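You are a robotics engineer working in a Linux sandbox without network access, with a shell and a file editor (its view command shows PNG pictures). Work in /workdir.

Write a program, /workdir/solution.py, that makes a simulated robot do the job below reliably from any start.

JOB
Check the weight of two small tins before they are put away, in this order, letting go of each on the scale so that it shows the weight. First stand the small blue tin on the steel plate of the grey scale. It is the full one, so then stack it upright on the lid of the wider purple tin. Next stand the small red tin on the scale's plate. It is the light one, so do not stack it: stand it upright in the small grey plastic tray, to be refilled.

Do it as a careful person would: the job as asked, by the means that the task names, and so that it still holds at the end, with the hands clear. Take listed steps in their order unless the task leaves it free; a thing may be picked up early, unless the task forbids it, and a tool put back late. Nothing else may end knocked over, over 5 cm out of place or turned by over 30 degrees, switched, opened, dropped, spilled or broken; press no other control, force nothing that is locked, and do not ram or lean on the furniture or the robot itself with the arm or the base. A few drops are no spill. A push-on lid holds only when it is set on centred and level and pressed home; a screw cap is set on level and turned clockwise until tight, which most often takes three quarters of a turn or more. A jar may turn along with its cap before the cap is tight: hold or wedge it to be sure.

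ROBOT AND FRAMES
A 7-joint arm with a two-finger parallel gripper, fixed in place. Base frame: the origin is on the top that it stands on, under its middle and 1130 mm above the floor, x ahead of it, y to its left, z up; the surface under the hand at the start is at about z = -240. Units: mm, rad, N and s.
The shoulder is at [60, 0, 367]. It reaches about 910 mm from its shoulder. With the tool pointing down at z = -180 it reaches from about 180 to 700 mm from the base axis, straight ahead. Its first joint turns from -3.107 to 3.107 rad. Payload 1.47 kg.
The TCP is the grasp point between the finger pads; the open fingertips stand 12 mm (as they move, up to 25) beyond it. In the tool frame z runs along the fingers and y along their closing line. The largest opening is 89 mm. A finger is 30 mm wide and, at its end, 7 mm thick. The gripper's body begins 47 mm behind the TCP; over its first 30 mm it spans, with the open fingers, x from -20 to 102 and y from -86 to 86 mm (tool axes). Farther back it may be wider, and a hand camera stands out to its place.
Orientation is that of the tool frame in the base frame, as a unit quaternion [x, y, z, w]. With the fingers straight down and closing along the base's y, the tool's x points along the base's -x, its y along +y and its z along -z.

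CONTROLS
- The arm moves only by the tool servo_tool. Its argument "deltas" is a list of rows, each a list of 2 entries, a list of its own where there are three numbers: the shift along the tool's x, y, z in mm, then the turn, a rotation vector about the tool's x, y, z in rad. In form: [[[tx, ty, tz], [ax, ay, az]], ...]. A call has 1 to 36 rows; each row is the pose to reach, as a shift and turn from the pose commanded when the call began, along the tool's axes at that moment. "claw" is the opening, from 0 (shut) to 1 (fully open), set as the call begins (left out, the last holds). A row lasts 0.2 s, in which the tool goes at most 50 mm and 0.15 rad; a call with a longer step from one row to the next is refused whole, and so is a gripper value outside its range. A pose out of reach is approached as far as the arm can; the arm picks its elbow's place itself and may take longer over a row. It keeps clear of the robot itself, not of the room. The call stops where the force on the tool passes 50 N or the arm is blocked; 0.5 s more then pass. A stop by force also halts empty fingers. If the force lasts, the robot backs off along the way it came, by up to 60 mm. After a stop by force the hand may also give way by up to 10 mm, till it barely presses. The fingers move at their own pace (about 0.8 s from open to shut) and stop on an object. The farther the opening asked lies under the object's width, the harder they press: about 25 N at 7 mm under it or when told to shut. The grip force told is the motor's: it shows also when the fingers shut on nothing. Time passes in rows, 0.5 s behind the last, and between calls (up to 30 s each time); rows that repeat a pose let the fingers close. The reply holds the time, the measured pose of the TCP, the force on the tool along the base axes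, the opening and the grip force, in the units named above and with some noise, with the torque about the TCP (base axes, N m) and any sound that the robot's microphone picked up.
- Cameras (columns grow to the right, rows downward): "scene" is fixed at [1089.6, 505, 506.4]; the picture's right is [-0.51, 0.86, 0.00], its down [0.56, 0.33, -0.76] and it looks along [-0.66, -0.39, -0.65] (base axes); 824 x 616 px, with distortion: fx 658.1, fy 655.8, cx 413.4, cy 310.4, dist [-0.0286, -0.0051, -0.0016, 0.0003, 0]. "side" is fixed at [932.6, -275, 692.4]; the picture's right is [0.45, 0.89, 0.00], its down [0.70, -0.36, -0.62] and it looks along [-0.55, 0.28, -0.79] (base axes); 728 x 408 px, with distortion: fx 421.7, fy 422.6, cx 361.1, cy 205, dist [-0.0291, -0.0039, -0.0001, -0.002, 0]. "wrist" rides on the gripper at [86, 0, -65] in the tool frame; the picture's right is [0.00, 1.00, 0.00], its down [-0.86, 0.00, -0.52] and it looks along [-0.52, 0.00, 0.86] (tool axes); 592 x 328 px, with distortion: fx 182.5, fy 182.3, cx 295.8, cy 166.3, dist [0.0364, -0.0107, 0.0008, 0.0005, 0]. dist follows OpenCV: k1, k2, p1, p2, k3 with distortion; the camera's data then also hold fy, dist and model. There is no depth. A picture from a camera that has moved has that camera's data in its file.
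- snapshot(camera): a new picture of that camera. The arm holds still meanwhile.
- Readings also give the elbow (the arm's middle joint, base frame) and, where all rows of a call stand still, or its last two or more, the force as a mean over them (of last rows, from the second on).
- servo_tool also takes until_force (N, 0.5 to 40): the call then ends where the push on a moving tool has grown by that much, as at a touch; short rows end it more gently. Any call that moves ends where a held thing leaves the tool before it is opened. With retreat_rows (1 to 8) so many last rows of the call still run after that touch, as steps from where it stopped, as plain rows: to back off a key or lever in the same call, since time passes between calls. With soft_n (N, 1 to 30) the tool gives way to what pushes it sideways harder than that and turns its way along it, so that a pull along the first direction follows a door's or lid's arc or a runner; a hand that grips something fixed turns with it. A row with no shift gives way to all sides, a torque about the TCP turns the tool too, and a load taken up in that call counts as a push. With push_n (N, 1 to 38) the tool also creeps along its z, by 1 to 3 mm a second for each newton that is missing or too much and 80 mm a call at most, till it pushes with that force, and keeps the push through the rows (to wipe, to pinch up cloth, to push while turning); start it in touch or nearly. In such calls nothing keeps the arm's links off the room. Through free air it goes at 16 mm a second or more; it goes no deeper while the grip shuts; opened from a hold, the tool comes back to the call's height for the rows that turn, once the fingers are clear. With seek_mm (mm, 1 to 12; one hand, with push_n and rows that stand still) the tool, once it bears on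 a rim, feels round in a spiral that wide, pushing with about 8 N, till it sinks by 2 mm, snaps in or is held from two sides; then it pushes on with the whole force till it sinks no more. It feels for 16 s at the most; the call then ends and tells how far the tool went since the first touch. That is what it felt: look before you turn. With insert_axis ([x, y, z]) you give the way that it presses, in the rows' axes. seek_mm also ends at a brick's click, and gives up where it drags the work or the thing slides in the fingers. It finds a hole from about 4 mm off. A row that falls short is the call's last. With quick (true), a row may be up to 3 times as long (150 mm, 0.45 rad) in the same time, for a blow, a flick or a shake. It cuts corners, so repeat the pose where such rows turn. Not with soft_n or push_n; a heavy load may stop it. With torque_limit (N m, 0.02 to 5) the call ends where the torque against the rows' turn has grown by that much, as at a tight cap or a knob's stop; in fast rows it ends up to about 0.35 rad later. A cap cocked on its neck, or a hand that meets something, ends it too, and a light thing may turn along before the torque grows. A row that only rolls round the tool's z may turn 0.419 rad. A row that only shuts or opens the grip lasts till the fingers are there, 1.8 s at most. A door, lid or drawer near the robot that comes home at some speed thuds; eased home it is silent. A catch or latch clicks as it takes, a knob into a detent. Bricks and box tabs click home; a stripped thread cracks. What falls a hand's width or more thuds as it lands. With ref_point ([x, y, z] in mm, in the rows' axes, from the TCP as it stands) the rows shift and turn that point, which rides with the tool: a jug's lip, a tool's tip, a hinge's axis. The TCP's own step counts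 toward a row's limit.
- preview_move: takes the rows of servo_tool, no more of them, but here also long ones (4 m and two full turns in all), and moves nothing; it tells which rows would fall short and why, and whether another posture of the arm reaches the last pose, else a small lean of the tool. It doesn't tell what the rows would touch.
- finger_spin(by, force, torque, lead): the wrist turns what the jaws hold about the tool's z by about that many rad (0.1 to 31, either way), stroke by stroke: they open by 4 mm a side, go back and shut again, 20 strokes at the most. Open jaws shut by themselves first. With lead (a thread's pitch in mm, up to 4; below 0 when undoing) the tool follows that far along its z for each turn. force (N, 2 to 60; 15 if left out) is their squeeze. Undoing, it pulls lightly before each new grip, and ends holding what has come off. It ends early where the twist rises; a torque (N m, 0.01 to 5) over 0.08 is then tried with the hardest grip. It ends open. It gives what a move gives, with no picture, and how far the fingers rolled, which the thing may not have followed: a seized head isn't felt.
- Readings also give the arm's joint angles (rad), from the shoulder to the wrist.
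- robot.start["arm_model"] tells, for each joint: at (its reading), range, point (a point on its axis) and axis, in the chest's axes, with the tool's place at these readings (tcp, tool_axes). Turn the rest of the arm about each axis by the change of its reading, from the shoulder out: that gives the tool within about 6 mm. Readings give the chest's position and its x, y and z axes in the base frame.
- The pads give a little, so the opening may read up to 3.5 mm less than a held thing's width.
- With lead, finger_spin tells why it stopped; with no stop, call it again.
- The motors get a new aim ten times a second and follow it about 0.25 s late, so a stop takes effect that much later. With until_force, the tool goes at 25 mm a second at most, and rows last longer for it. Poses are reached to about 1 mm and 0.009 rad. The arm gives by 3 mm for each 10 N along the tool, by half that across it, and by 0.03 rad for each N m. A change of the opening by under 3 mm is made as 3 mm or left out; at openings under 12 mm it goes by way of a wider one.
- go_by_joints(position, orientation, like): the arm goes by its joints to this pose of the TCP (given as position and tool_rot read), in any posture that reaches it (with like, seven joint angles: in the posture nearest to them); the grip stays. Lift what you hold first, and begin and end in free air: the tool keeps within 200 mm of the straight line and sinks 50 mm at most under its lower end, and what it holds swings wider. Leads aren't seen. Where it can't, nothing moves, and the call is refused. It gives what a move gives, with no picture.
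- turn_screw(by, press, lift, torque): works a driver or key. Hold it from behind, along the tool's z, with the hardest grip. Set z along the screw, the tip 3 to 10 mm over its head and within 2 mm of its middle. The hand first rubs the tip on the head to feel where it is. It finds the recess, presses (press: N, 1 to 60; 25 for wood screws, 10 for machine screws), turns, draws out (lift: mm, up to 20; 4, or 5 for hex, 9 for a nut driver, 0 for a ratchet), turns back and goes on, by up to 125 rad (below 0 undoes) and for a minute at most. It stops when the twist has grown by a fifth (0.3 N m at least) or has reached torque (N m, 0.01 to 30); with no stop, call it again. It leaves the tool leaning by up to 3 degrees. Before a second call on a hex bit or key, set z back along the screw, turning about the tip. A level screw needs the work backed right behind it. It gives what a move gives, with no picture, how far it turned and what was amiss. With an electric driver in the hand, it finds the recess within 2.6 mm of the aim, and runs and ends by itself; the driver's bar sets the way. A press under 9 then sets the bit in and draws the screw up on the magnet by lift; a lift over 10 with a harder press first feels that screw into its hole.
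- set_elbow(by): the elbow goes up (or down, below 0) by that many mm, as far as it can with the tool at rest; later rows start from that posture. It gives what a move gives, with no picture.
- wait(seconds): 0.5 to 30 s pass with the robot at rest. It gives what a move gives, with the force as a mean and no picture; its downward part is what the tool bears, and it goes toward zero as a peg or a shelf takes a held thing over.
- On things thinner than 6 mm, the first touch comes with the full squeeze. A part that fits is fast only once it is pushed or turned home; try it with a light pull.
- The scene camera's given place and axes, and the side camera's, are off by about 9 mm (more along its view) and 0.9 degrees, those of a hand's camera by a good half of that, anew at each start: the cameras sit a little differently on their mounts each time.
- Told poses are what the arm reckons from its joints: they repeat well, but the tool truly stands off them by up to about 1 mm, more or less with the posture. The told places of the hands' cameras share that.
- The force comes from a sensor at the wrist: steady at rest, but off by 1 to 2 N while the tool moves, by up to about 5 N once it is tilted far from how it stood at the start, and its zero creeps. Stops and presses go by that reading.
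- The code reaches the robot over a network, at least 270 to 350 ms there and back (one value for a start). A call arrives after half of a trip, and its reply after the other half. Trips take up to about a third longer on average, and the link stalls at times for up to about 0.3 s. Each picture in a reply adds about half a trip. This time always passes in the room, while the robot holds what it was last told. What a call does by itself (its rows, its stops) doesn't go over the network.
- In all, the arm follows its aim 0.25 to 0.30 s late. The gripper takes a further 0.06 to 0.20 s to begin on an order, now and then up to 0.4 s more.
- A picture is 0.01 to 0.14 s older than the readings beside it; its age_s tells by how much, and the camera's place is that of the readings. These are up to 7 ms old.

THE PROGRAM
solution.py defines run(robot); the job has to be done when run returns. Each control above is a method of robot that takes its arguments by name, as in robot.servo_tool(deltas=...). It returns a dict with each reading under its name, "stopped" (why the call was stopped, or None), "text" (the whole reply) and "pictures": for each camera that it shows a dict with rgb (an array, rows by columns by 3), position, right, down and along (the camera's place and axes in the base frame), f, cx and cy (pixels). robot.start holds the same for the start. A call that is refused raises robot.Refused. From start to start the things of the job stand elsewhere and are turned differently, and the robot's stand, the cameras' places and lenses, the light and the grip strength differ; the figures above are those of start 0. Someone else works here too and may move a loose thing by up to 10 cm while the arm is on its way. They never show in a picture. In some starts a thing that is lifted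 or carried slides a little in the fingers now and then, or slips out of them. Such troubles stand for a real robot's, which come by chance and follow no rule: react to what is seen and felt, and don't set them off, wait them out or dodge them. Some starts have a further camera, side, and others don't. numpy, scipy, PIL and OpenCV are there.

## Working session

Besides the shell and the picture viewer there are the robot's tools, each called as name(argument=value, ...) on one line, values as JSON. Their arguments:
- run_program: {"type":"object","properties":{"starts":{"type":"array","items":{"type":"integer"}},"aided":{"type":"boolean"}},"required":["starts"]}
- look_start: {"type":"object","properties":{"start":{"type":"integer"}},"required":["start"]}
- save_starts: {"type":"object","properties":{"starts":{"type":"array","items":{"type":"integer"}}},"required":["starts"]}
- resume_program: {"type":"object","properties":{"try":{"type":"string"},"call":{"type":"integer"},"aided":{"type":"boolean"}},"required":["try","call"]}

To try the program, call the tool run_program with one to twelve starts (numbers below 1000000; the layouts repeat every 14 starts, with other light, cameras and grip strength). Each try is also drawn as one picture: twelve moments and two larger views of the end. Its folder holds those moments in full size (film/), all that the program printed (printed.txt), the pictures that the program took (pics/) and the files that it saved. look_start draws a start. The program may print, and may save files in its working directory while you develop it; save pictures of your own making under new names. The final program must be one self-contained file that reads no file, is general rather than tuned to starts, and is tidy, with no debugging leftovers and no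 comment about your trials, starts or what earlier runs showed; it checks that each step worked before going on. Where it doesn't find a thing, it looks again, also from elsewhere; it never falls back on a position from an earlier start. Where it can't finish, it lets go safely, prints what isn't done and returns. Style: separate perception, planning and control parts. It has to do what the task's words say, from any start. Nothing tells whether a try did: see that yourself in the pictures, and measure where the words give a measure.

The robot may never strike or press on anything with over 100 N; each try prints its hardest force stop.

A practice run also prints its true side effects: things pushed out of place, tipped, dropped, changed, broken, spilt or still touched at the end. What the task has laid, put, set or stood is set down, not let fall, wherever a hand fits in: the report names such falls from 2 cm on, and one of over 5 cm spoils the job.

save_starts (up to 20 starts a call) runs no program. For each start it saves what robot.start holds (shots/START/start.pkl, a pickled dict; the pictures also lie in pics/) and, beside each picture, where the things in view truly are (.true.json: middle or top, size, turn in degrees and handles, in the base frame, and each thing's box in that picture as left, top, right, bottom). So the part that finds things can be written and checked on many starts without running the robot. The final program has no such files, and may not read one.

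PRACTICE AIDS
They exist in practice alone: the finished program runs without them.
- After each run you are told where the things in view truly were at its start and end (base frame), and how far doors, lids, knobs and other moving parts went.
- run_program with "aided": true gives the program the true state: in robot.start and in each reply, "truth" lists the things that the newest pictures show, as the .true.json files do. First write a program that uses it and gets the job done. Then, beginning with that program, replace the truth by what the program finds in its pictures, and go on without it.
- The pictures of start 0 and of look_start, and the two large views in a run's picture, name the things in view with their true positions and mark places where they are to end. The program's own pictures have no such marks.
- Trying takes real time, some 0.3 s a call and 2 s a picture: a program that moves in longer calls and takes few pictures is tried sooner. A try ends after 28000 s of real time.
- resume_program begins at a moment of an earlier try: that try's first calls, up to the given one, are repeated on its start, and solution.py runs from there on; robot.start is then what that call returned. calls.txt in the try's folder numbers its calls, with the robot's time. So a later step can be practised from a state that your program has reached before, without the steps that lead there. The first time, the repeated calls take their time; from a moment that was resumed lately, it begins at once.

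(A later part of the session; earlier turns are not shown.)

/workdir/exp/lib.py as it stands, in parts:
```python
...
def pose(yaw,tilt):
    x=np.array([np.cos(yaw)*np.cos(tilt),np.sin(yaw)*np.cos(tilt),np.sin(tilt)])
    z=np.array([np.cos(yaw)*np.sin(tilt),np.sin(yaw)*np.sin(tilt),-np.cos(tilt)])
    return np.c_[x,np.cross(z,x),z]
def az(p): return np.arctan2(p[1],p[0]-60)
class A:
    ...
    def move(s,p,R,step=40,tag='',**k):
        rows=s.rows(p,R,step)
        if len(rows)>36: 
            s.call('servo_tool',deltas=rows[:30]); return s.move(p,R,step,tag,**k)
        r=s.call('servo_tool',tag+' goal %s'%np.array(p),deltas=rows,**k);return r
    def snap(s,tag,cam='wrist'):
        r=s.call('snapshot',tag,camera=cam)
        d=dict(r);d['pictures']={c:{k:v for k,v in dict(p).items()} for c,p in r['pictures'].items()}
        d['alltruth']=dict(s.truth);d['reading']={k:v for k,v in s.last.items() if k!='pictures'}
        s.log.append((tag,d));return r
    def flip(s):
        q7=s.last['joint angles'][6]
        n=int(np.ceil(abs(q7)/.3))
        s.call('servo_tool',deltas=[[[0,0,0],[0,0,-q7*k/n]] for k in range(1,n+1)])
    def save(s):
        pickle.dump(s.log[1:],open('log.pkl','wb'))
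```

run_program(starts=[3], aided=true)

```text
start 3: the program ran to its end; ended at 76 s after 69 calls; force stops 0; side effects: none; picture: runs/003_start3/film.png
truly, at the start (base frame, mm): tin of metal polish middle [462.0, 449.0, -210.0], turned 7.0 degrees; scale pan top [672.0, 262.0, -194.0], turned 135.0 degrees; tin of car wax middle [403.0, 120.0, -215.0], turned -135.0 degrees; tin of valve compound middle [602.0, 468.0, -215.0], turned 63.0 degrees; screw tray top [571.0, -218.0, -236.0], turned -20.0 degrees; middle pipe clamp tail stop middle [124.0, 251.0, -198.0], slid to 0.0 (shut 0.0, open 540.0)
truly, at the end (base frame, mm): tin of metal polish middle [653.0, 254.0, -165.0], turned -18.0 degrees; scale pan top [672.0, 262.0, -195.0], turned 135.0 degrees; tin of car wax middle [403.0, 120.0, -215.0], turned -135.0 degrees; tin of valve compound middle [579.0, 448.0, -215.0], turned 63.0 degrees; screw tray top [571.0, -218.0, -236.0], turned -20.0 degrees; scale plate middle [672.0, 262.0, -198.0], slid to 0.6 (shut 0.0, open 8.0); bench scale middle [686.0, 276.0, -216.0], turned 135.0 degrees; tare button middle [711.0, 407.0, -184.0], slid to -0.0 (shut 0.0, open 6.0); sanding blank middle [587.0, 64.0, -225.0], turned -65.0 degrees; hex bolt middle [813.0, 110.0, -232.0], turned -95.0 degrees
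truly, parts that move: middle pipe clamp tail stop slides from 0 (shut) to 540 (open) mm: 0 at the start, 0 to 0 on the way, 0 at the end; scale plate slides from 0 (shut) to 8 (open) mm: 0.4 at the start, 0.4 to 0.6 on the way, 0.6 at the end; tare button slides from 0 (shut) to 6 (open) mm: -0 at the start, -0 to -0 on the way, -0 at the end
ne ['wrist']
snapshot blue4s real 4.9 t None p None F None T None op None None q None stop None ['scene']
servo_tool  goal [ 462.1  450.  -122.4] real 12.2 t 59.4 p [462.0, 449.7, -122.5] F [0.1, -0.2, -2.0] T [0.03, 0.01, 0.01] op 74.1 28.0 q [1.0, 1.337, -0.187, 1.316, 0.367, 0.524, -0.206] stop None []
wait  real 9.0 t 61.2 p [462.1, 449.8, -122.6] F [-0.2, 0.1, -1.9] T [-0.01, -0.02, 0.0] op 74.1 27.8 q [1.0, 1.337, -0.187, 1.316, 0.367, 0.524, -0.204] stop None []
snapshot blue5 real 2.8 t None p None F None T None op None None q None stop None ['wrist']
servo_tool  goal [ 653.61  254.13 -124.  ] real 15.7 t 64.9 p [653.9, 255.2, -124.0] F [0.0, 0.1, -2.0] T [-0.01, 0.0, 0.0] op 74.1 27.8 q [0.559, 1.496, -0.251, 0.99, 0.398, 0.696, -0.178] stop None []
snapshot sc1 real 4.4 t None p None F None T None op None None q None stop None ['wrist']
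servo_tool  goal [ 653.61  254.13 -164.  ] real 16.5 t 68.8 p [654.6, 254.6, -156.9] F [-0.1, -0.4, -0.3] T [-0.02, 0.0, 0.0] op 74.1 27.7 q [0.534, 1.63, -0.25, 0.822, 0.38, 0.719, -0.148] stop stopped in row 11: the force on the tool changed by as much as was asked; the commanded pose now lies on the row's line, as far along as the tool got []
time: 68.8
position: [654.6, 254.6, -156.9]
tool_rot: [0.979, 0.202, 0.002, 0.0]
contact_force: [-0.1, -0.4, -0.3]
ft_torque: [-0.02, 0.0, 0.0]
opening: 74.1
grasp_force: 27.7
joint angles: [0.534, 1.63, -0.25, 0.822, 0.38, 0.719, -0.148]
elbow: [316.0, 135.8, 299.0]
joints allow a turn about the tool's z of: [3.316, -3.316]
chest position: [0.0, -0.1, 366.9]
chest axes: [[1.0, 0.0, 0.0], [0.0, 1.0, 0.0], [0.0, 0.0, 1.0]]
stopped in row 11: the force on the tool changed by as much as was asked; the commanded pose now lies on the row's line, as far along as the tool got
wait  real 9.0 t 70.7 p [653.1, 254.4, -156.7] F [0.4, -0.1, -0.2] T [-0.06, -0.02, 0.01] op 74.1 28.2 q [0.536, 1.621, -0.248, 0.84, 0.382, 0.71, -0.152] stop None []
servo_tool  real 9.0 t 72.9 p [653.7, 252.6, -158.3] F [-0.1, 0.1, -0.1] T [-0.03, -0.01, 0.01] op 88.9 0.1 q [0.525, 1.634, -0.244, 0.817, 0.38, 0.726, -0.155] stop None []
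servo_tool  goal [653.7 252.6 -98.3] real 4.5 t 74.4 p [653.3, 253.4, -97.1] F [0.2, 0.4, 0.2] T [-0.05, 0.02, 0.01] op 88.9 0.0 q [0.56, 1.398, -0.241, 1.091, 0.386, 0.695, -0.19] stop None []
snapshot sc2 real 2.1 t None p None F None T None op None None q None stop None ['wrist']
snapshot sc2s real 3.2 t None p None F None T None op None None q None stop None ['scene']
```

```bash
cd /workdir; ls runs/003_start3 runs/003_start3/*/; grep -v -E "^(snapshot|chest|elbow|joint|position|tool_rot|time|contact|ft_|opening|grasp)" runs/003_start3/printed.txt | cut -c1-420 | head -60
```

```text
runs/003_start3:
calls.txt
film
film.png
log.pkl
pics
printed.txt
solution.py

runs/003_start3/film/:
00_0s.png
01_5s.png
02_17s.png
03_23s.png
04_27s.png
05_32s.png
06_39s.png
07_44s.png
08_57s.png
09_65s.png
10_75s.png
11_76s.png

runs/003_start3/pics/:
000_scene.json
000_scene.png
000_side.json
000_side.png
000_wrist.json
000_wrist.png
003_wrist.json
003_wrist.png
032_wrist.json
032_wrist.png
034_wrist.json
034_wrist.png
037_wrist.json
037_wrist.png
038_scene.json
038_scene.png
040_wrist.json
040_wrist.png
041_scene.json
041_scene.png
046_wrist.json
046_wrist.png
047_scene.json
047_scene.png
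053_wrist.json
053_wrist.png
057_wrist.json
057_wrist.png
059_wrist.json
059_wrist.png
062_wrist.json
062_wrist.png
065_wrist.json
065_wrist.png
066_scene.json
066_scene.png
069_wrist.json
069_wrist.png
072_wrist.json
072_wrist.png
078_wrist.json
078_wrist.png
079_scene.json
079_scene.png
dict_keys(['stopped', 'text', 'time', 'position', 'tool_rot', 'contact_force', 'ft_torque', 'opening', 'grasp_force', 'joint angles', 'elbow', 'chest position', 'chest axes', 'truth', 'pictures', 'arm_model'])
servo_tool  real 6.6 t 2.2 p [308.1, 394.1, 120.0] F [0.2, -0.5, -0.3] T [0.09, 0.02, 0.0] op 88.9 0.1 q [1.281, 0.365, -0.264, 2.26, 0.183, 0.532, -0.175] stop None []
servo_tool  goal [483.86 365.99 -20.  ] real 6.4 t 4.4 p [483.6, 365.3, -20.8] F [0.2, -0.3, 0.2] T [0.02, 0.02, 0.0] op 88.9 0.1 q [0.925, 0.946, -0.213, 1.754, 0.387, 0.483, -0.264] stop None []
20 680 {'stopped': None, 'text': 'every row is in reach', 'every row is in reach': '', 'truth': [{'name': 'tin of metal polish', 'centre': [462.0, 449.0, -210.0], 'size': [74.0, 72.0, 60.0], 'yaw': 7.0, 'tilt': 0, 'foot_top_z': [-240.0, -180.0]}, {'name': 'scale pan', 'top': [672.0, 262.0, -194.0], 'size': [200.0, 200.0], 'yaw': 135.0}, {'name': 'tin of car wax', 'centre': [403.0, 120.0, -215.0], 'size': [102.0, 99.0
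20 690 every row is in reach
20 695 every row is in reach
20 700 would fall short: row 2 (row 2: the arm is stretched; short by 5.0 mm and 0.0 rad; no clear posture reaches the last pose from here)
20 705 would fall short: row 2 (row 2: the arm is stretched; short by 11.0 mm and 0.017 rad; no clear posture reaches the last pose from here)
20 710 would fall short: row 2 (row 2: the arm is stretched; short by 16.0 mm and 0.017 rad; no clear posture reaches the last pose from here)
30 680 every row is in reach
30 690 every row is in reach
30 695 every row is in reach
30 700 every row is in reach
30 705 every row is in reach
30 710 would fall short: row 2 (row 2: the arm is stretched; short by 4.0 mm and 0.0 rad; no clear posture reaches the last pose from here)
35 680 every row is in reach
35 690 every row is in reach
35 695 every row is in reach
35 700 every row is in reach
35 705 every row is in reach
35 710 every row is in reach
40 680 every row is in reach
40 690 every row is in reach
40 695 every row is in reach
40 700 every row is in reach
40 705 every row is in reach
40 710 would fall short: row 2 (row 2: joint 2 at its end (1 is at the shoulder); short by 4.0 mm and 0.017 rad; no clear posture reaches the last pose from here)
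servo_tool  goal [544.41 418.27 -80.  ] real 6.7 t 16.9 p [544.5, 419.3, -79.5] F [0.5, -0.4, 0.3] T [0.06, 0.05, 0.01] op 88.9 0.0 q [0.672, 1.257, 0.133, 1.627, 0.405, -0.286, -0.449] stop None []
servo_tool  goal [ 574.68  444.41 -140.  ] real 5.2 t 18.9 p [575.2, 444.2, -139.6] F [0.7, -0.7, 0.3] T [0.1, 0.07, 0.02] op 88.9 0.0 q [0.705, 1.546, 0.098, 1.232, 0.368, -0.227, -0.421] stop None []
servo_tool  goal [ 589.82  457.48 -200.  ] real 11.6 t 22.9 p [589.0, 458.0, -199.6] F [0.5, -0.5, 0.2] T [0.07, 0.03, -0.01] op 88.9 0.1 q [0.778, 1.927, -0.054, 0.654, 0.375, -0.017, -0.272] stop None []
servo_tool  real 7.0 t 25.7 p [589.7, 457.6, -199.6] F [1.3, -0.8, 0.9] T [0.12, 0.07, -0.03] op 72.9 27.8 q [0.771, 1.927, -0.044, 0.653, 0.37, -0.017, -0.284] stop None []
mean force: [0.62, -0.77, 0.75]
wait  real 9.8 t 28.7 p [589.6, 457.6, -199.7] F [0.1, -1.6, 2.6] T [0.06, -0.01, -0.03] op 72.9 28.4 q [0.771, 1.927, -0.042, 0.654, 0.37, -0.019, -0.286] stop None []
servo_tool  goal [ 589.6  457.6 -159.7] real 8.3 t 30.6 p [589.0, 456.5, -160.6] F [0.6, -0.4, -1.4] T [0.03, 0.08, -0.01] op 72.9 28.0 q [0.744, 1.689, 0.04, 0.995, 0.372, -0.129, -0.368] stop None []
wait  real 8.8 t 32.5 p [589.0, 456.7, -160.6] F [0.5, -0.5, -1.4] T [0.04, 0.07, -0.01] op 72.9 28.1 q [0.744, 1.689, 0.038, 0.995, 0.372, -0.129, -0.368] stop None []
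servo_tool  goal [ 566.29  437.09 -160.6 ] real 9.7 t 35.2 p [567.0, 438.0, -160.0] F [0.7, -0.7, -1.0] T [0.06, 0.1, 0.02] op 72.9 28.2 q [0.689, 1.606, 0.122, 1.204, 0.339, -0.264, -0.417] stop None []
servo_tool  goal [ 567.  438. -210.] real 19.6 t 38.7 p [567.1, 437.8, -199.6] F [0.5, -0.5, -1.5] T [0.05, 0.06, -0.01] op 72.9 28.1 q [0.716, 1.775, 0.091, 0.983, 0.332, -0.206, -0.387] stop stopped in row 13: the force on the tool changed by as much as was asked; the commanded pose now lies on the row's line, as far along as the tool got []
stopped in row 13: the force on the tool changed by as much as was asked; the commanded pose now lies on the row's line, as far along as the tool got
wait  real 10.4 t 40.5 p [567.2, 438.0, -199.6] F [0.5, -0.6, -0.6] T [0.07, 0.04, -0.01] op 72.9 27.8 q [0.716, 1.777, 0.091, 0.981, 0.332, -0.206, -0.386] stop None []
servo_tool  real 7.5 t 42.1 p [567.3, 438.0, -199.6] F [0.3, -0.7, 0.3] T [0.09, 0.02, 0.0] op 88.9 0.1 q [0.716, 1.777, 0.091, 0.981, 0.332, -0.206, -0.386] stop None []
servo_tool  goal [567.3 438.  -99.6] real 7.3 t 44.4 p [566.8, 438.2, -99.6] F [0.5, -0.3, 0.0] T [0.05, 0.02, -0.01] op 88.9 0.0 q [0.677, 1.388, 0.126, 1.445, 0.344, -0.288, -0.408] stop None []
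servo_tool  goal [ 462.  449. -100.] real 9.0 t 46.3 p [462.0, 447.7, -100.2] F [-0.4, -0.1, -0.4] T [0.02, -0.05, 0.01] op 88.9 0.1 q [1.0, 1.262, -0.183, 1.389, 0.347, 0.52, -0.201] stop None []
servo_tool  goal [ 462.  449. -150.] real 6.2 t 48.3 p [461.4, 449.4, -150.1] F [-0.4, -0.3, -0.3] T [0.05, -0.05, 0.01] op 88.9 0.1 q [0.972, 1.421, -0.161, 1.232, 0.339, 0.518, -0.19] stop None []
servo_tool  goal [ 462.  449. -203.] real 13.1 t 51.9 p [462.1, 449.9, -202.9] F [-0.2, -0.2, 0.4] T [0.03, -0.03, 0.0] op 88.9 0.0 q [0.956, 1.621, -0.164, 1.005, 0.318, 0.539, -0.15] stop None []
wait  real 6.9 t 54.4 p [462.0, 450.0, -202.6] F [0.1, 0.1, 0.2] T [-0.01, 0.01, 0.0] op 88.9 0.0 q [0.956, 1.62, -0.162, 1.007, 0.318, 0.538, -0.152] stop None []
servo_tool  real 6.8 t 55.9 p [462.1, 450.0, -202.4] F [-0.3, -0.5, 1.3] T [0.04, 0.07, 0.01] op 74.1 28.2 q [0.956, 1.62, -0.162, 1.009, 0.318, 0.538, -0.152] stop None []
servo_tool  goal [ 462.1  450.  -122.4] real 12.2 t 59.4 p [462.0, 449.7, -122.5] F [0.1, -0.2, -2.0] T [0.03, 0.01, 0.01] op 74.1 28.0 q [1.0, 1.337, -0.187, 1.316, 0.367, 0.524, -0.206] stop None []
wait  real 9.0 t 61.2 p [462.1, 449.8, -122.6] F [-0.2, 0.1, -1.9] T [-0.01, -0.02, 0.0] op 74.1 27.8 q [1.0, 1.337, -0.187, 1.316, 0.367, 0.524, -0.204] stop None []
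servo_tool  goal [ 653.61  254.13 -124.  ] real 15.7 t 64.9 p [653.9, 255.2, -124.0] F [0.0, 0.1, -2.0] T [-0.01, 0.0, 0.0] op 74.1 27.8 q [0.559, 1.496, -0.251, 0.99, 0.398, 0.696, -0.178] stop None []
servo_tool  goal [ 653.61  254.13 -164.  ] real 16.5 t 68.8 p [654.6, 254.6, -156.9] F [-0.1, -0.4, -0.3] T [-0.02, 0.0, 0.0] op 74.1 27.7 q [0.534, 1.63, -0.25, 0.822, 0.38, 0.719, -0.148] stop stopped in row 11: the force on the tool changed by as much as was asked; the commanded pose now lies on the row's line, as far along as the tool got []
stopped in row 11: the force on the tool changed by as much as was asked; the commanded pose now lies on the row's line, as far along as the tool got
wait  real 9.0 t 70.7 p [653.1, 254.4, -156.7] F [0.4, -0.1, -0.2] T [-0.06, -0.02, 0.01] op 74.1 28.2 q [0.536, 1.621, -0.248, 0.84, 0.382, 0.71, -0.152] stop None []
servo_tool  real 9.0 t 72.9 p [653.7, 252.6, -158.3] F [-0.1, 0.1, -0.1] T [-0.03, -0.01, 0.01] op 88.9 0.1 q [0.525, 1.634, -0.244, 0.817, 0.38, 0.726, -0.155] stop None []
servo_tool  goal [653.7 252.6 -98.3] real 4.5 t 74.4 p [653.3, 253.4, -97.1] F [0.2, 0.4, 0.2] T [-0.05, 0.02, 0.01] op 88.9 0.0 q [0.56, 1.398, -0.241, 1.091, 0.386, 0.695, -0.19] stop None []
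```

View /workdir/runs/003_start3/film.png

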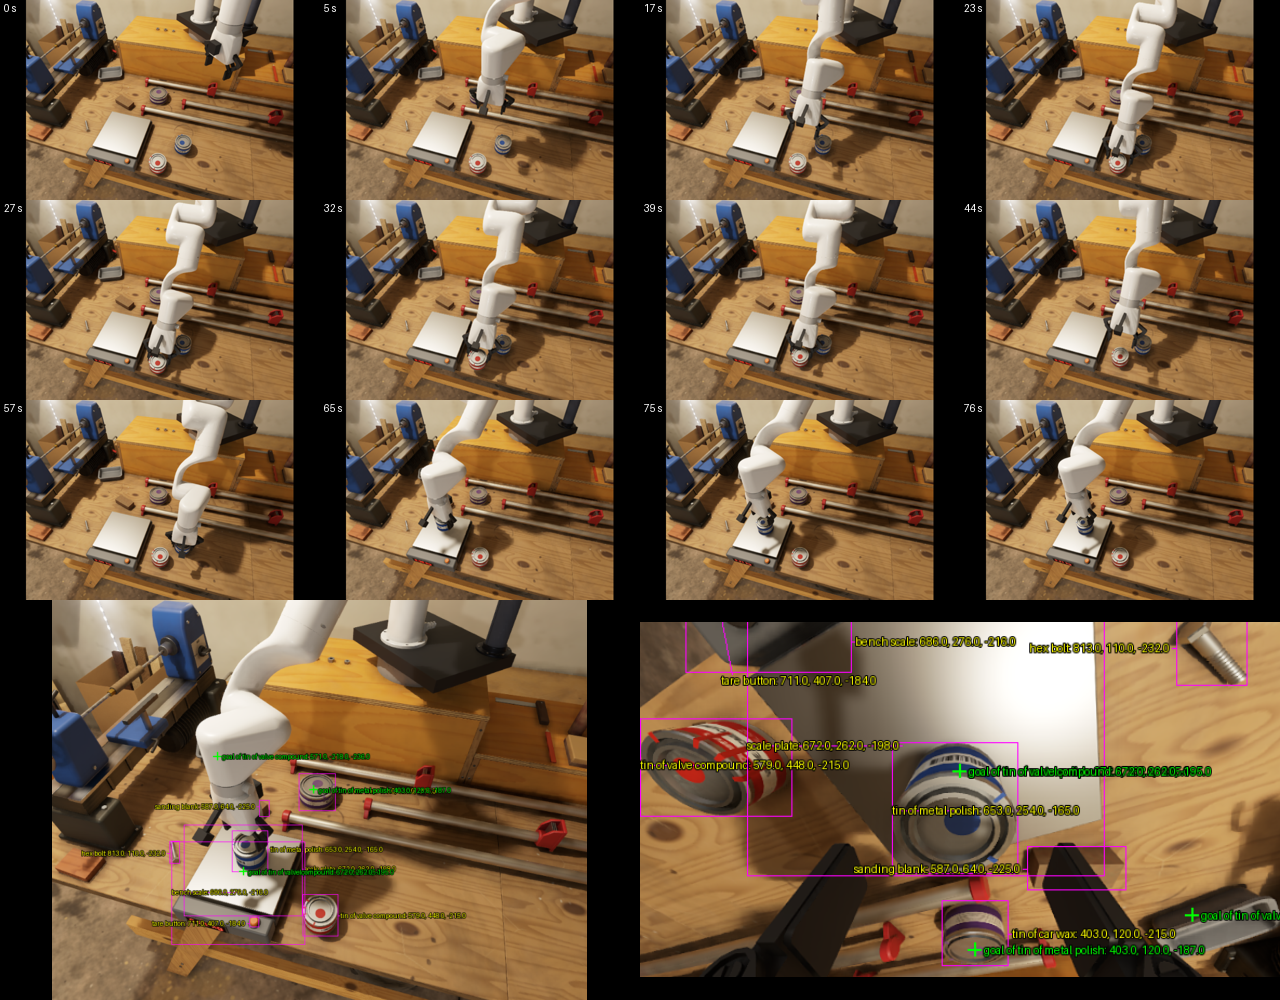

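```bash
cd /workdir; cat > mont.py <<'E'
import sys,glob
from PIL import Image,ImageDraw
def mont(files,out,cols=3,scale=1):
    ims=[Image.open(f).convert('RGB') for f in files]
    w,h=[int(max(i.size[k] for i in ims)*scale) for k in (0,1)]
    im=Image.new('RGB',(w*cols,h*((len(ims)+cols-1)//cols)))
    for k,(i,f) in enumerate(zip(ims,files)):
        i=i.resize((int(i.width*scale),int(i.height*scale)),Image.LANCZOS);ImageDraw.Draw(i).text((3,3),f[-34:],fill=(0,255,0))
        im.paste(i,((k%cols)*w,(k//cols)*h))
    im.save(out)
if __name__=='__main__':
    mont(sys.argv[4:],sys.argv[1],int(sys.argv[2]),float(sys.argv[3]))
E
python3 mont.py pics/a.png 3 1 runs/003_start3/pics/*wrist.png
```

```text
(no output)
```

View /workdir/pics/a.png

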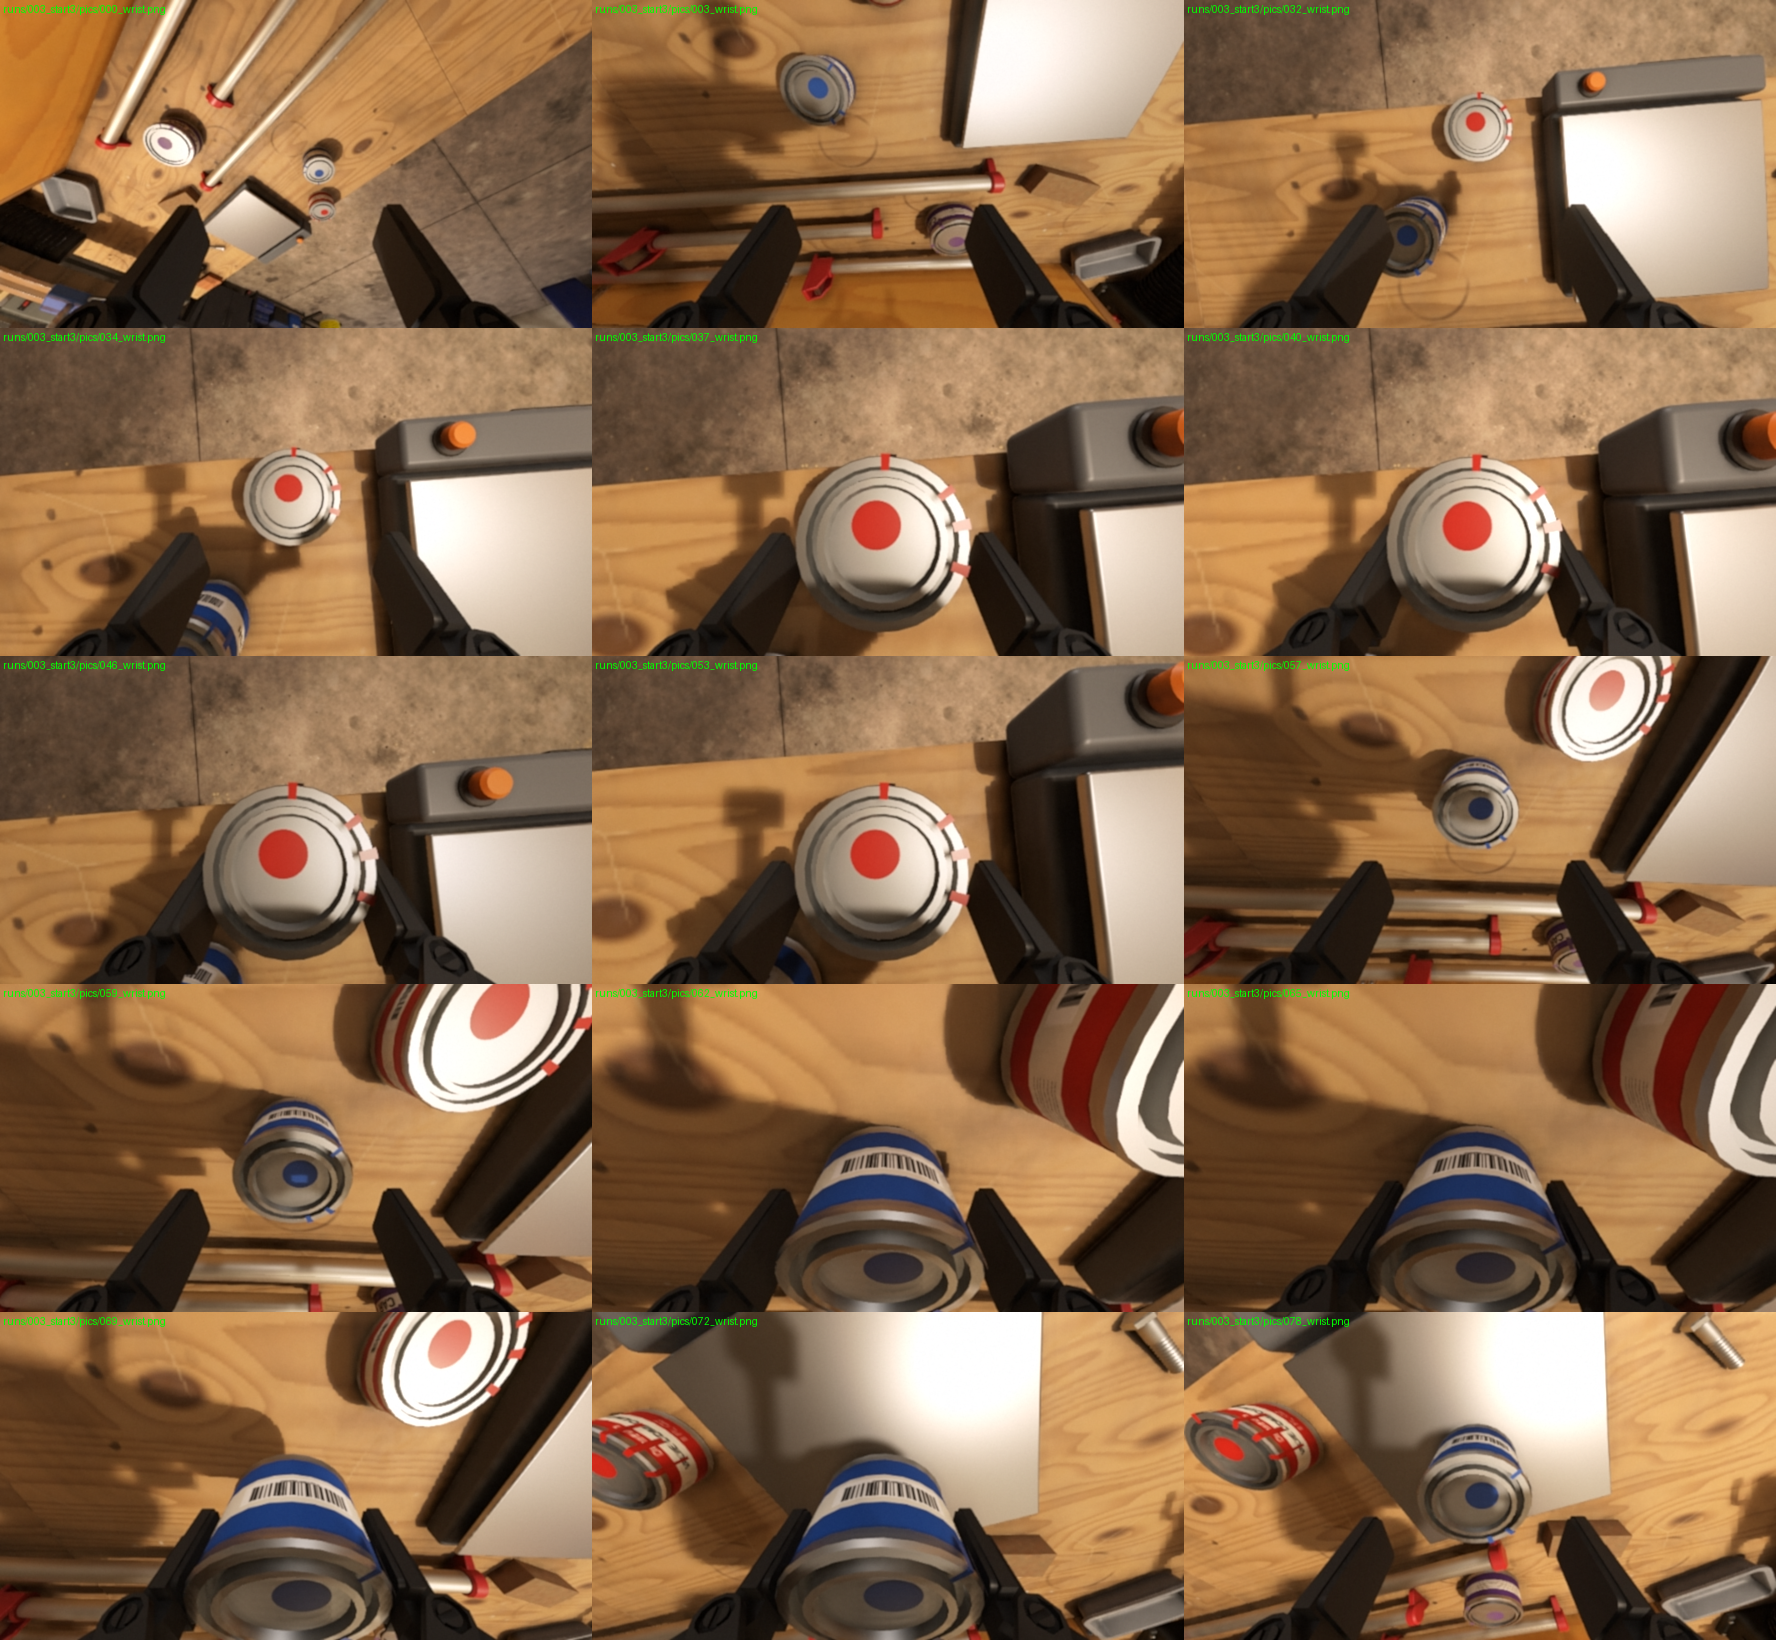

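```bash
cd /workdir; cat > exp/e2.py <<'E'
def run(robot):
    a=A(robot)
    T=a.truth
    C=lambda n:np.array(T[n].get('centre',T[n].get('top')))
    def pol(azi,r,z): return np.array([60+r*np.cos(azi),r*np.sin(azi),z])
    d=np.radians
    q7=a.last['joint angles'][6]
    a.flip()
    tray=C('screw tray');tins=(C('tin of valve compound')+C('tin of metal polish'))/2
    a0,a1=az(tins),az(tray)
    views=[(a0,560,100,0,31),(a0-.1,480,100,-45,15),(.75*a0+.25*a1,560,100,45,31),(.5*a0+.5*a1,470,100,0,10),(.35*a0+.65*a1,570,100,-40,31),(a1+.2,470,110,40,31)]
    r=np.hypot(tray[0]-60,tray[1])
    views+=[(a1+.12,r-40,120,0,31),(a1,r-110,120,0,31),(a1,r-10,120,0,31)]
    if az(a.p)<(a0+a1)/2: views=views[::-1]
    for i,(z,r,h,yaw,t) in enumerate(views):
        a.move(pol(z,r,h),pose(z+d(yaw),d(t)),step=48);a.snap('v%d'%i)
    a.move(pol((a0+a1)/2,500,100),pose((a0+a1)/2,d(20)),step=48)
    for n in ['tin of car wax','tin of metal polish','tin of valve compound']:
        c=C(n);z=az(c);r=np.hypot(c[0]-60,c[1])
        a.move(pol(z,r-25,-90),pose(z,d(15 if n=='tin of car wax' else 25)),step=48);a.snap(n)
    a.snap('s','scene')
    a.save()
E
cat exp/lib.py exp/e2.py > solution.py
```

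```text
(no output)
```

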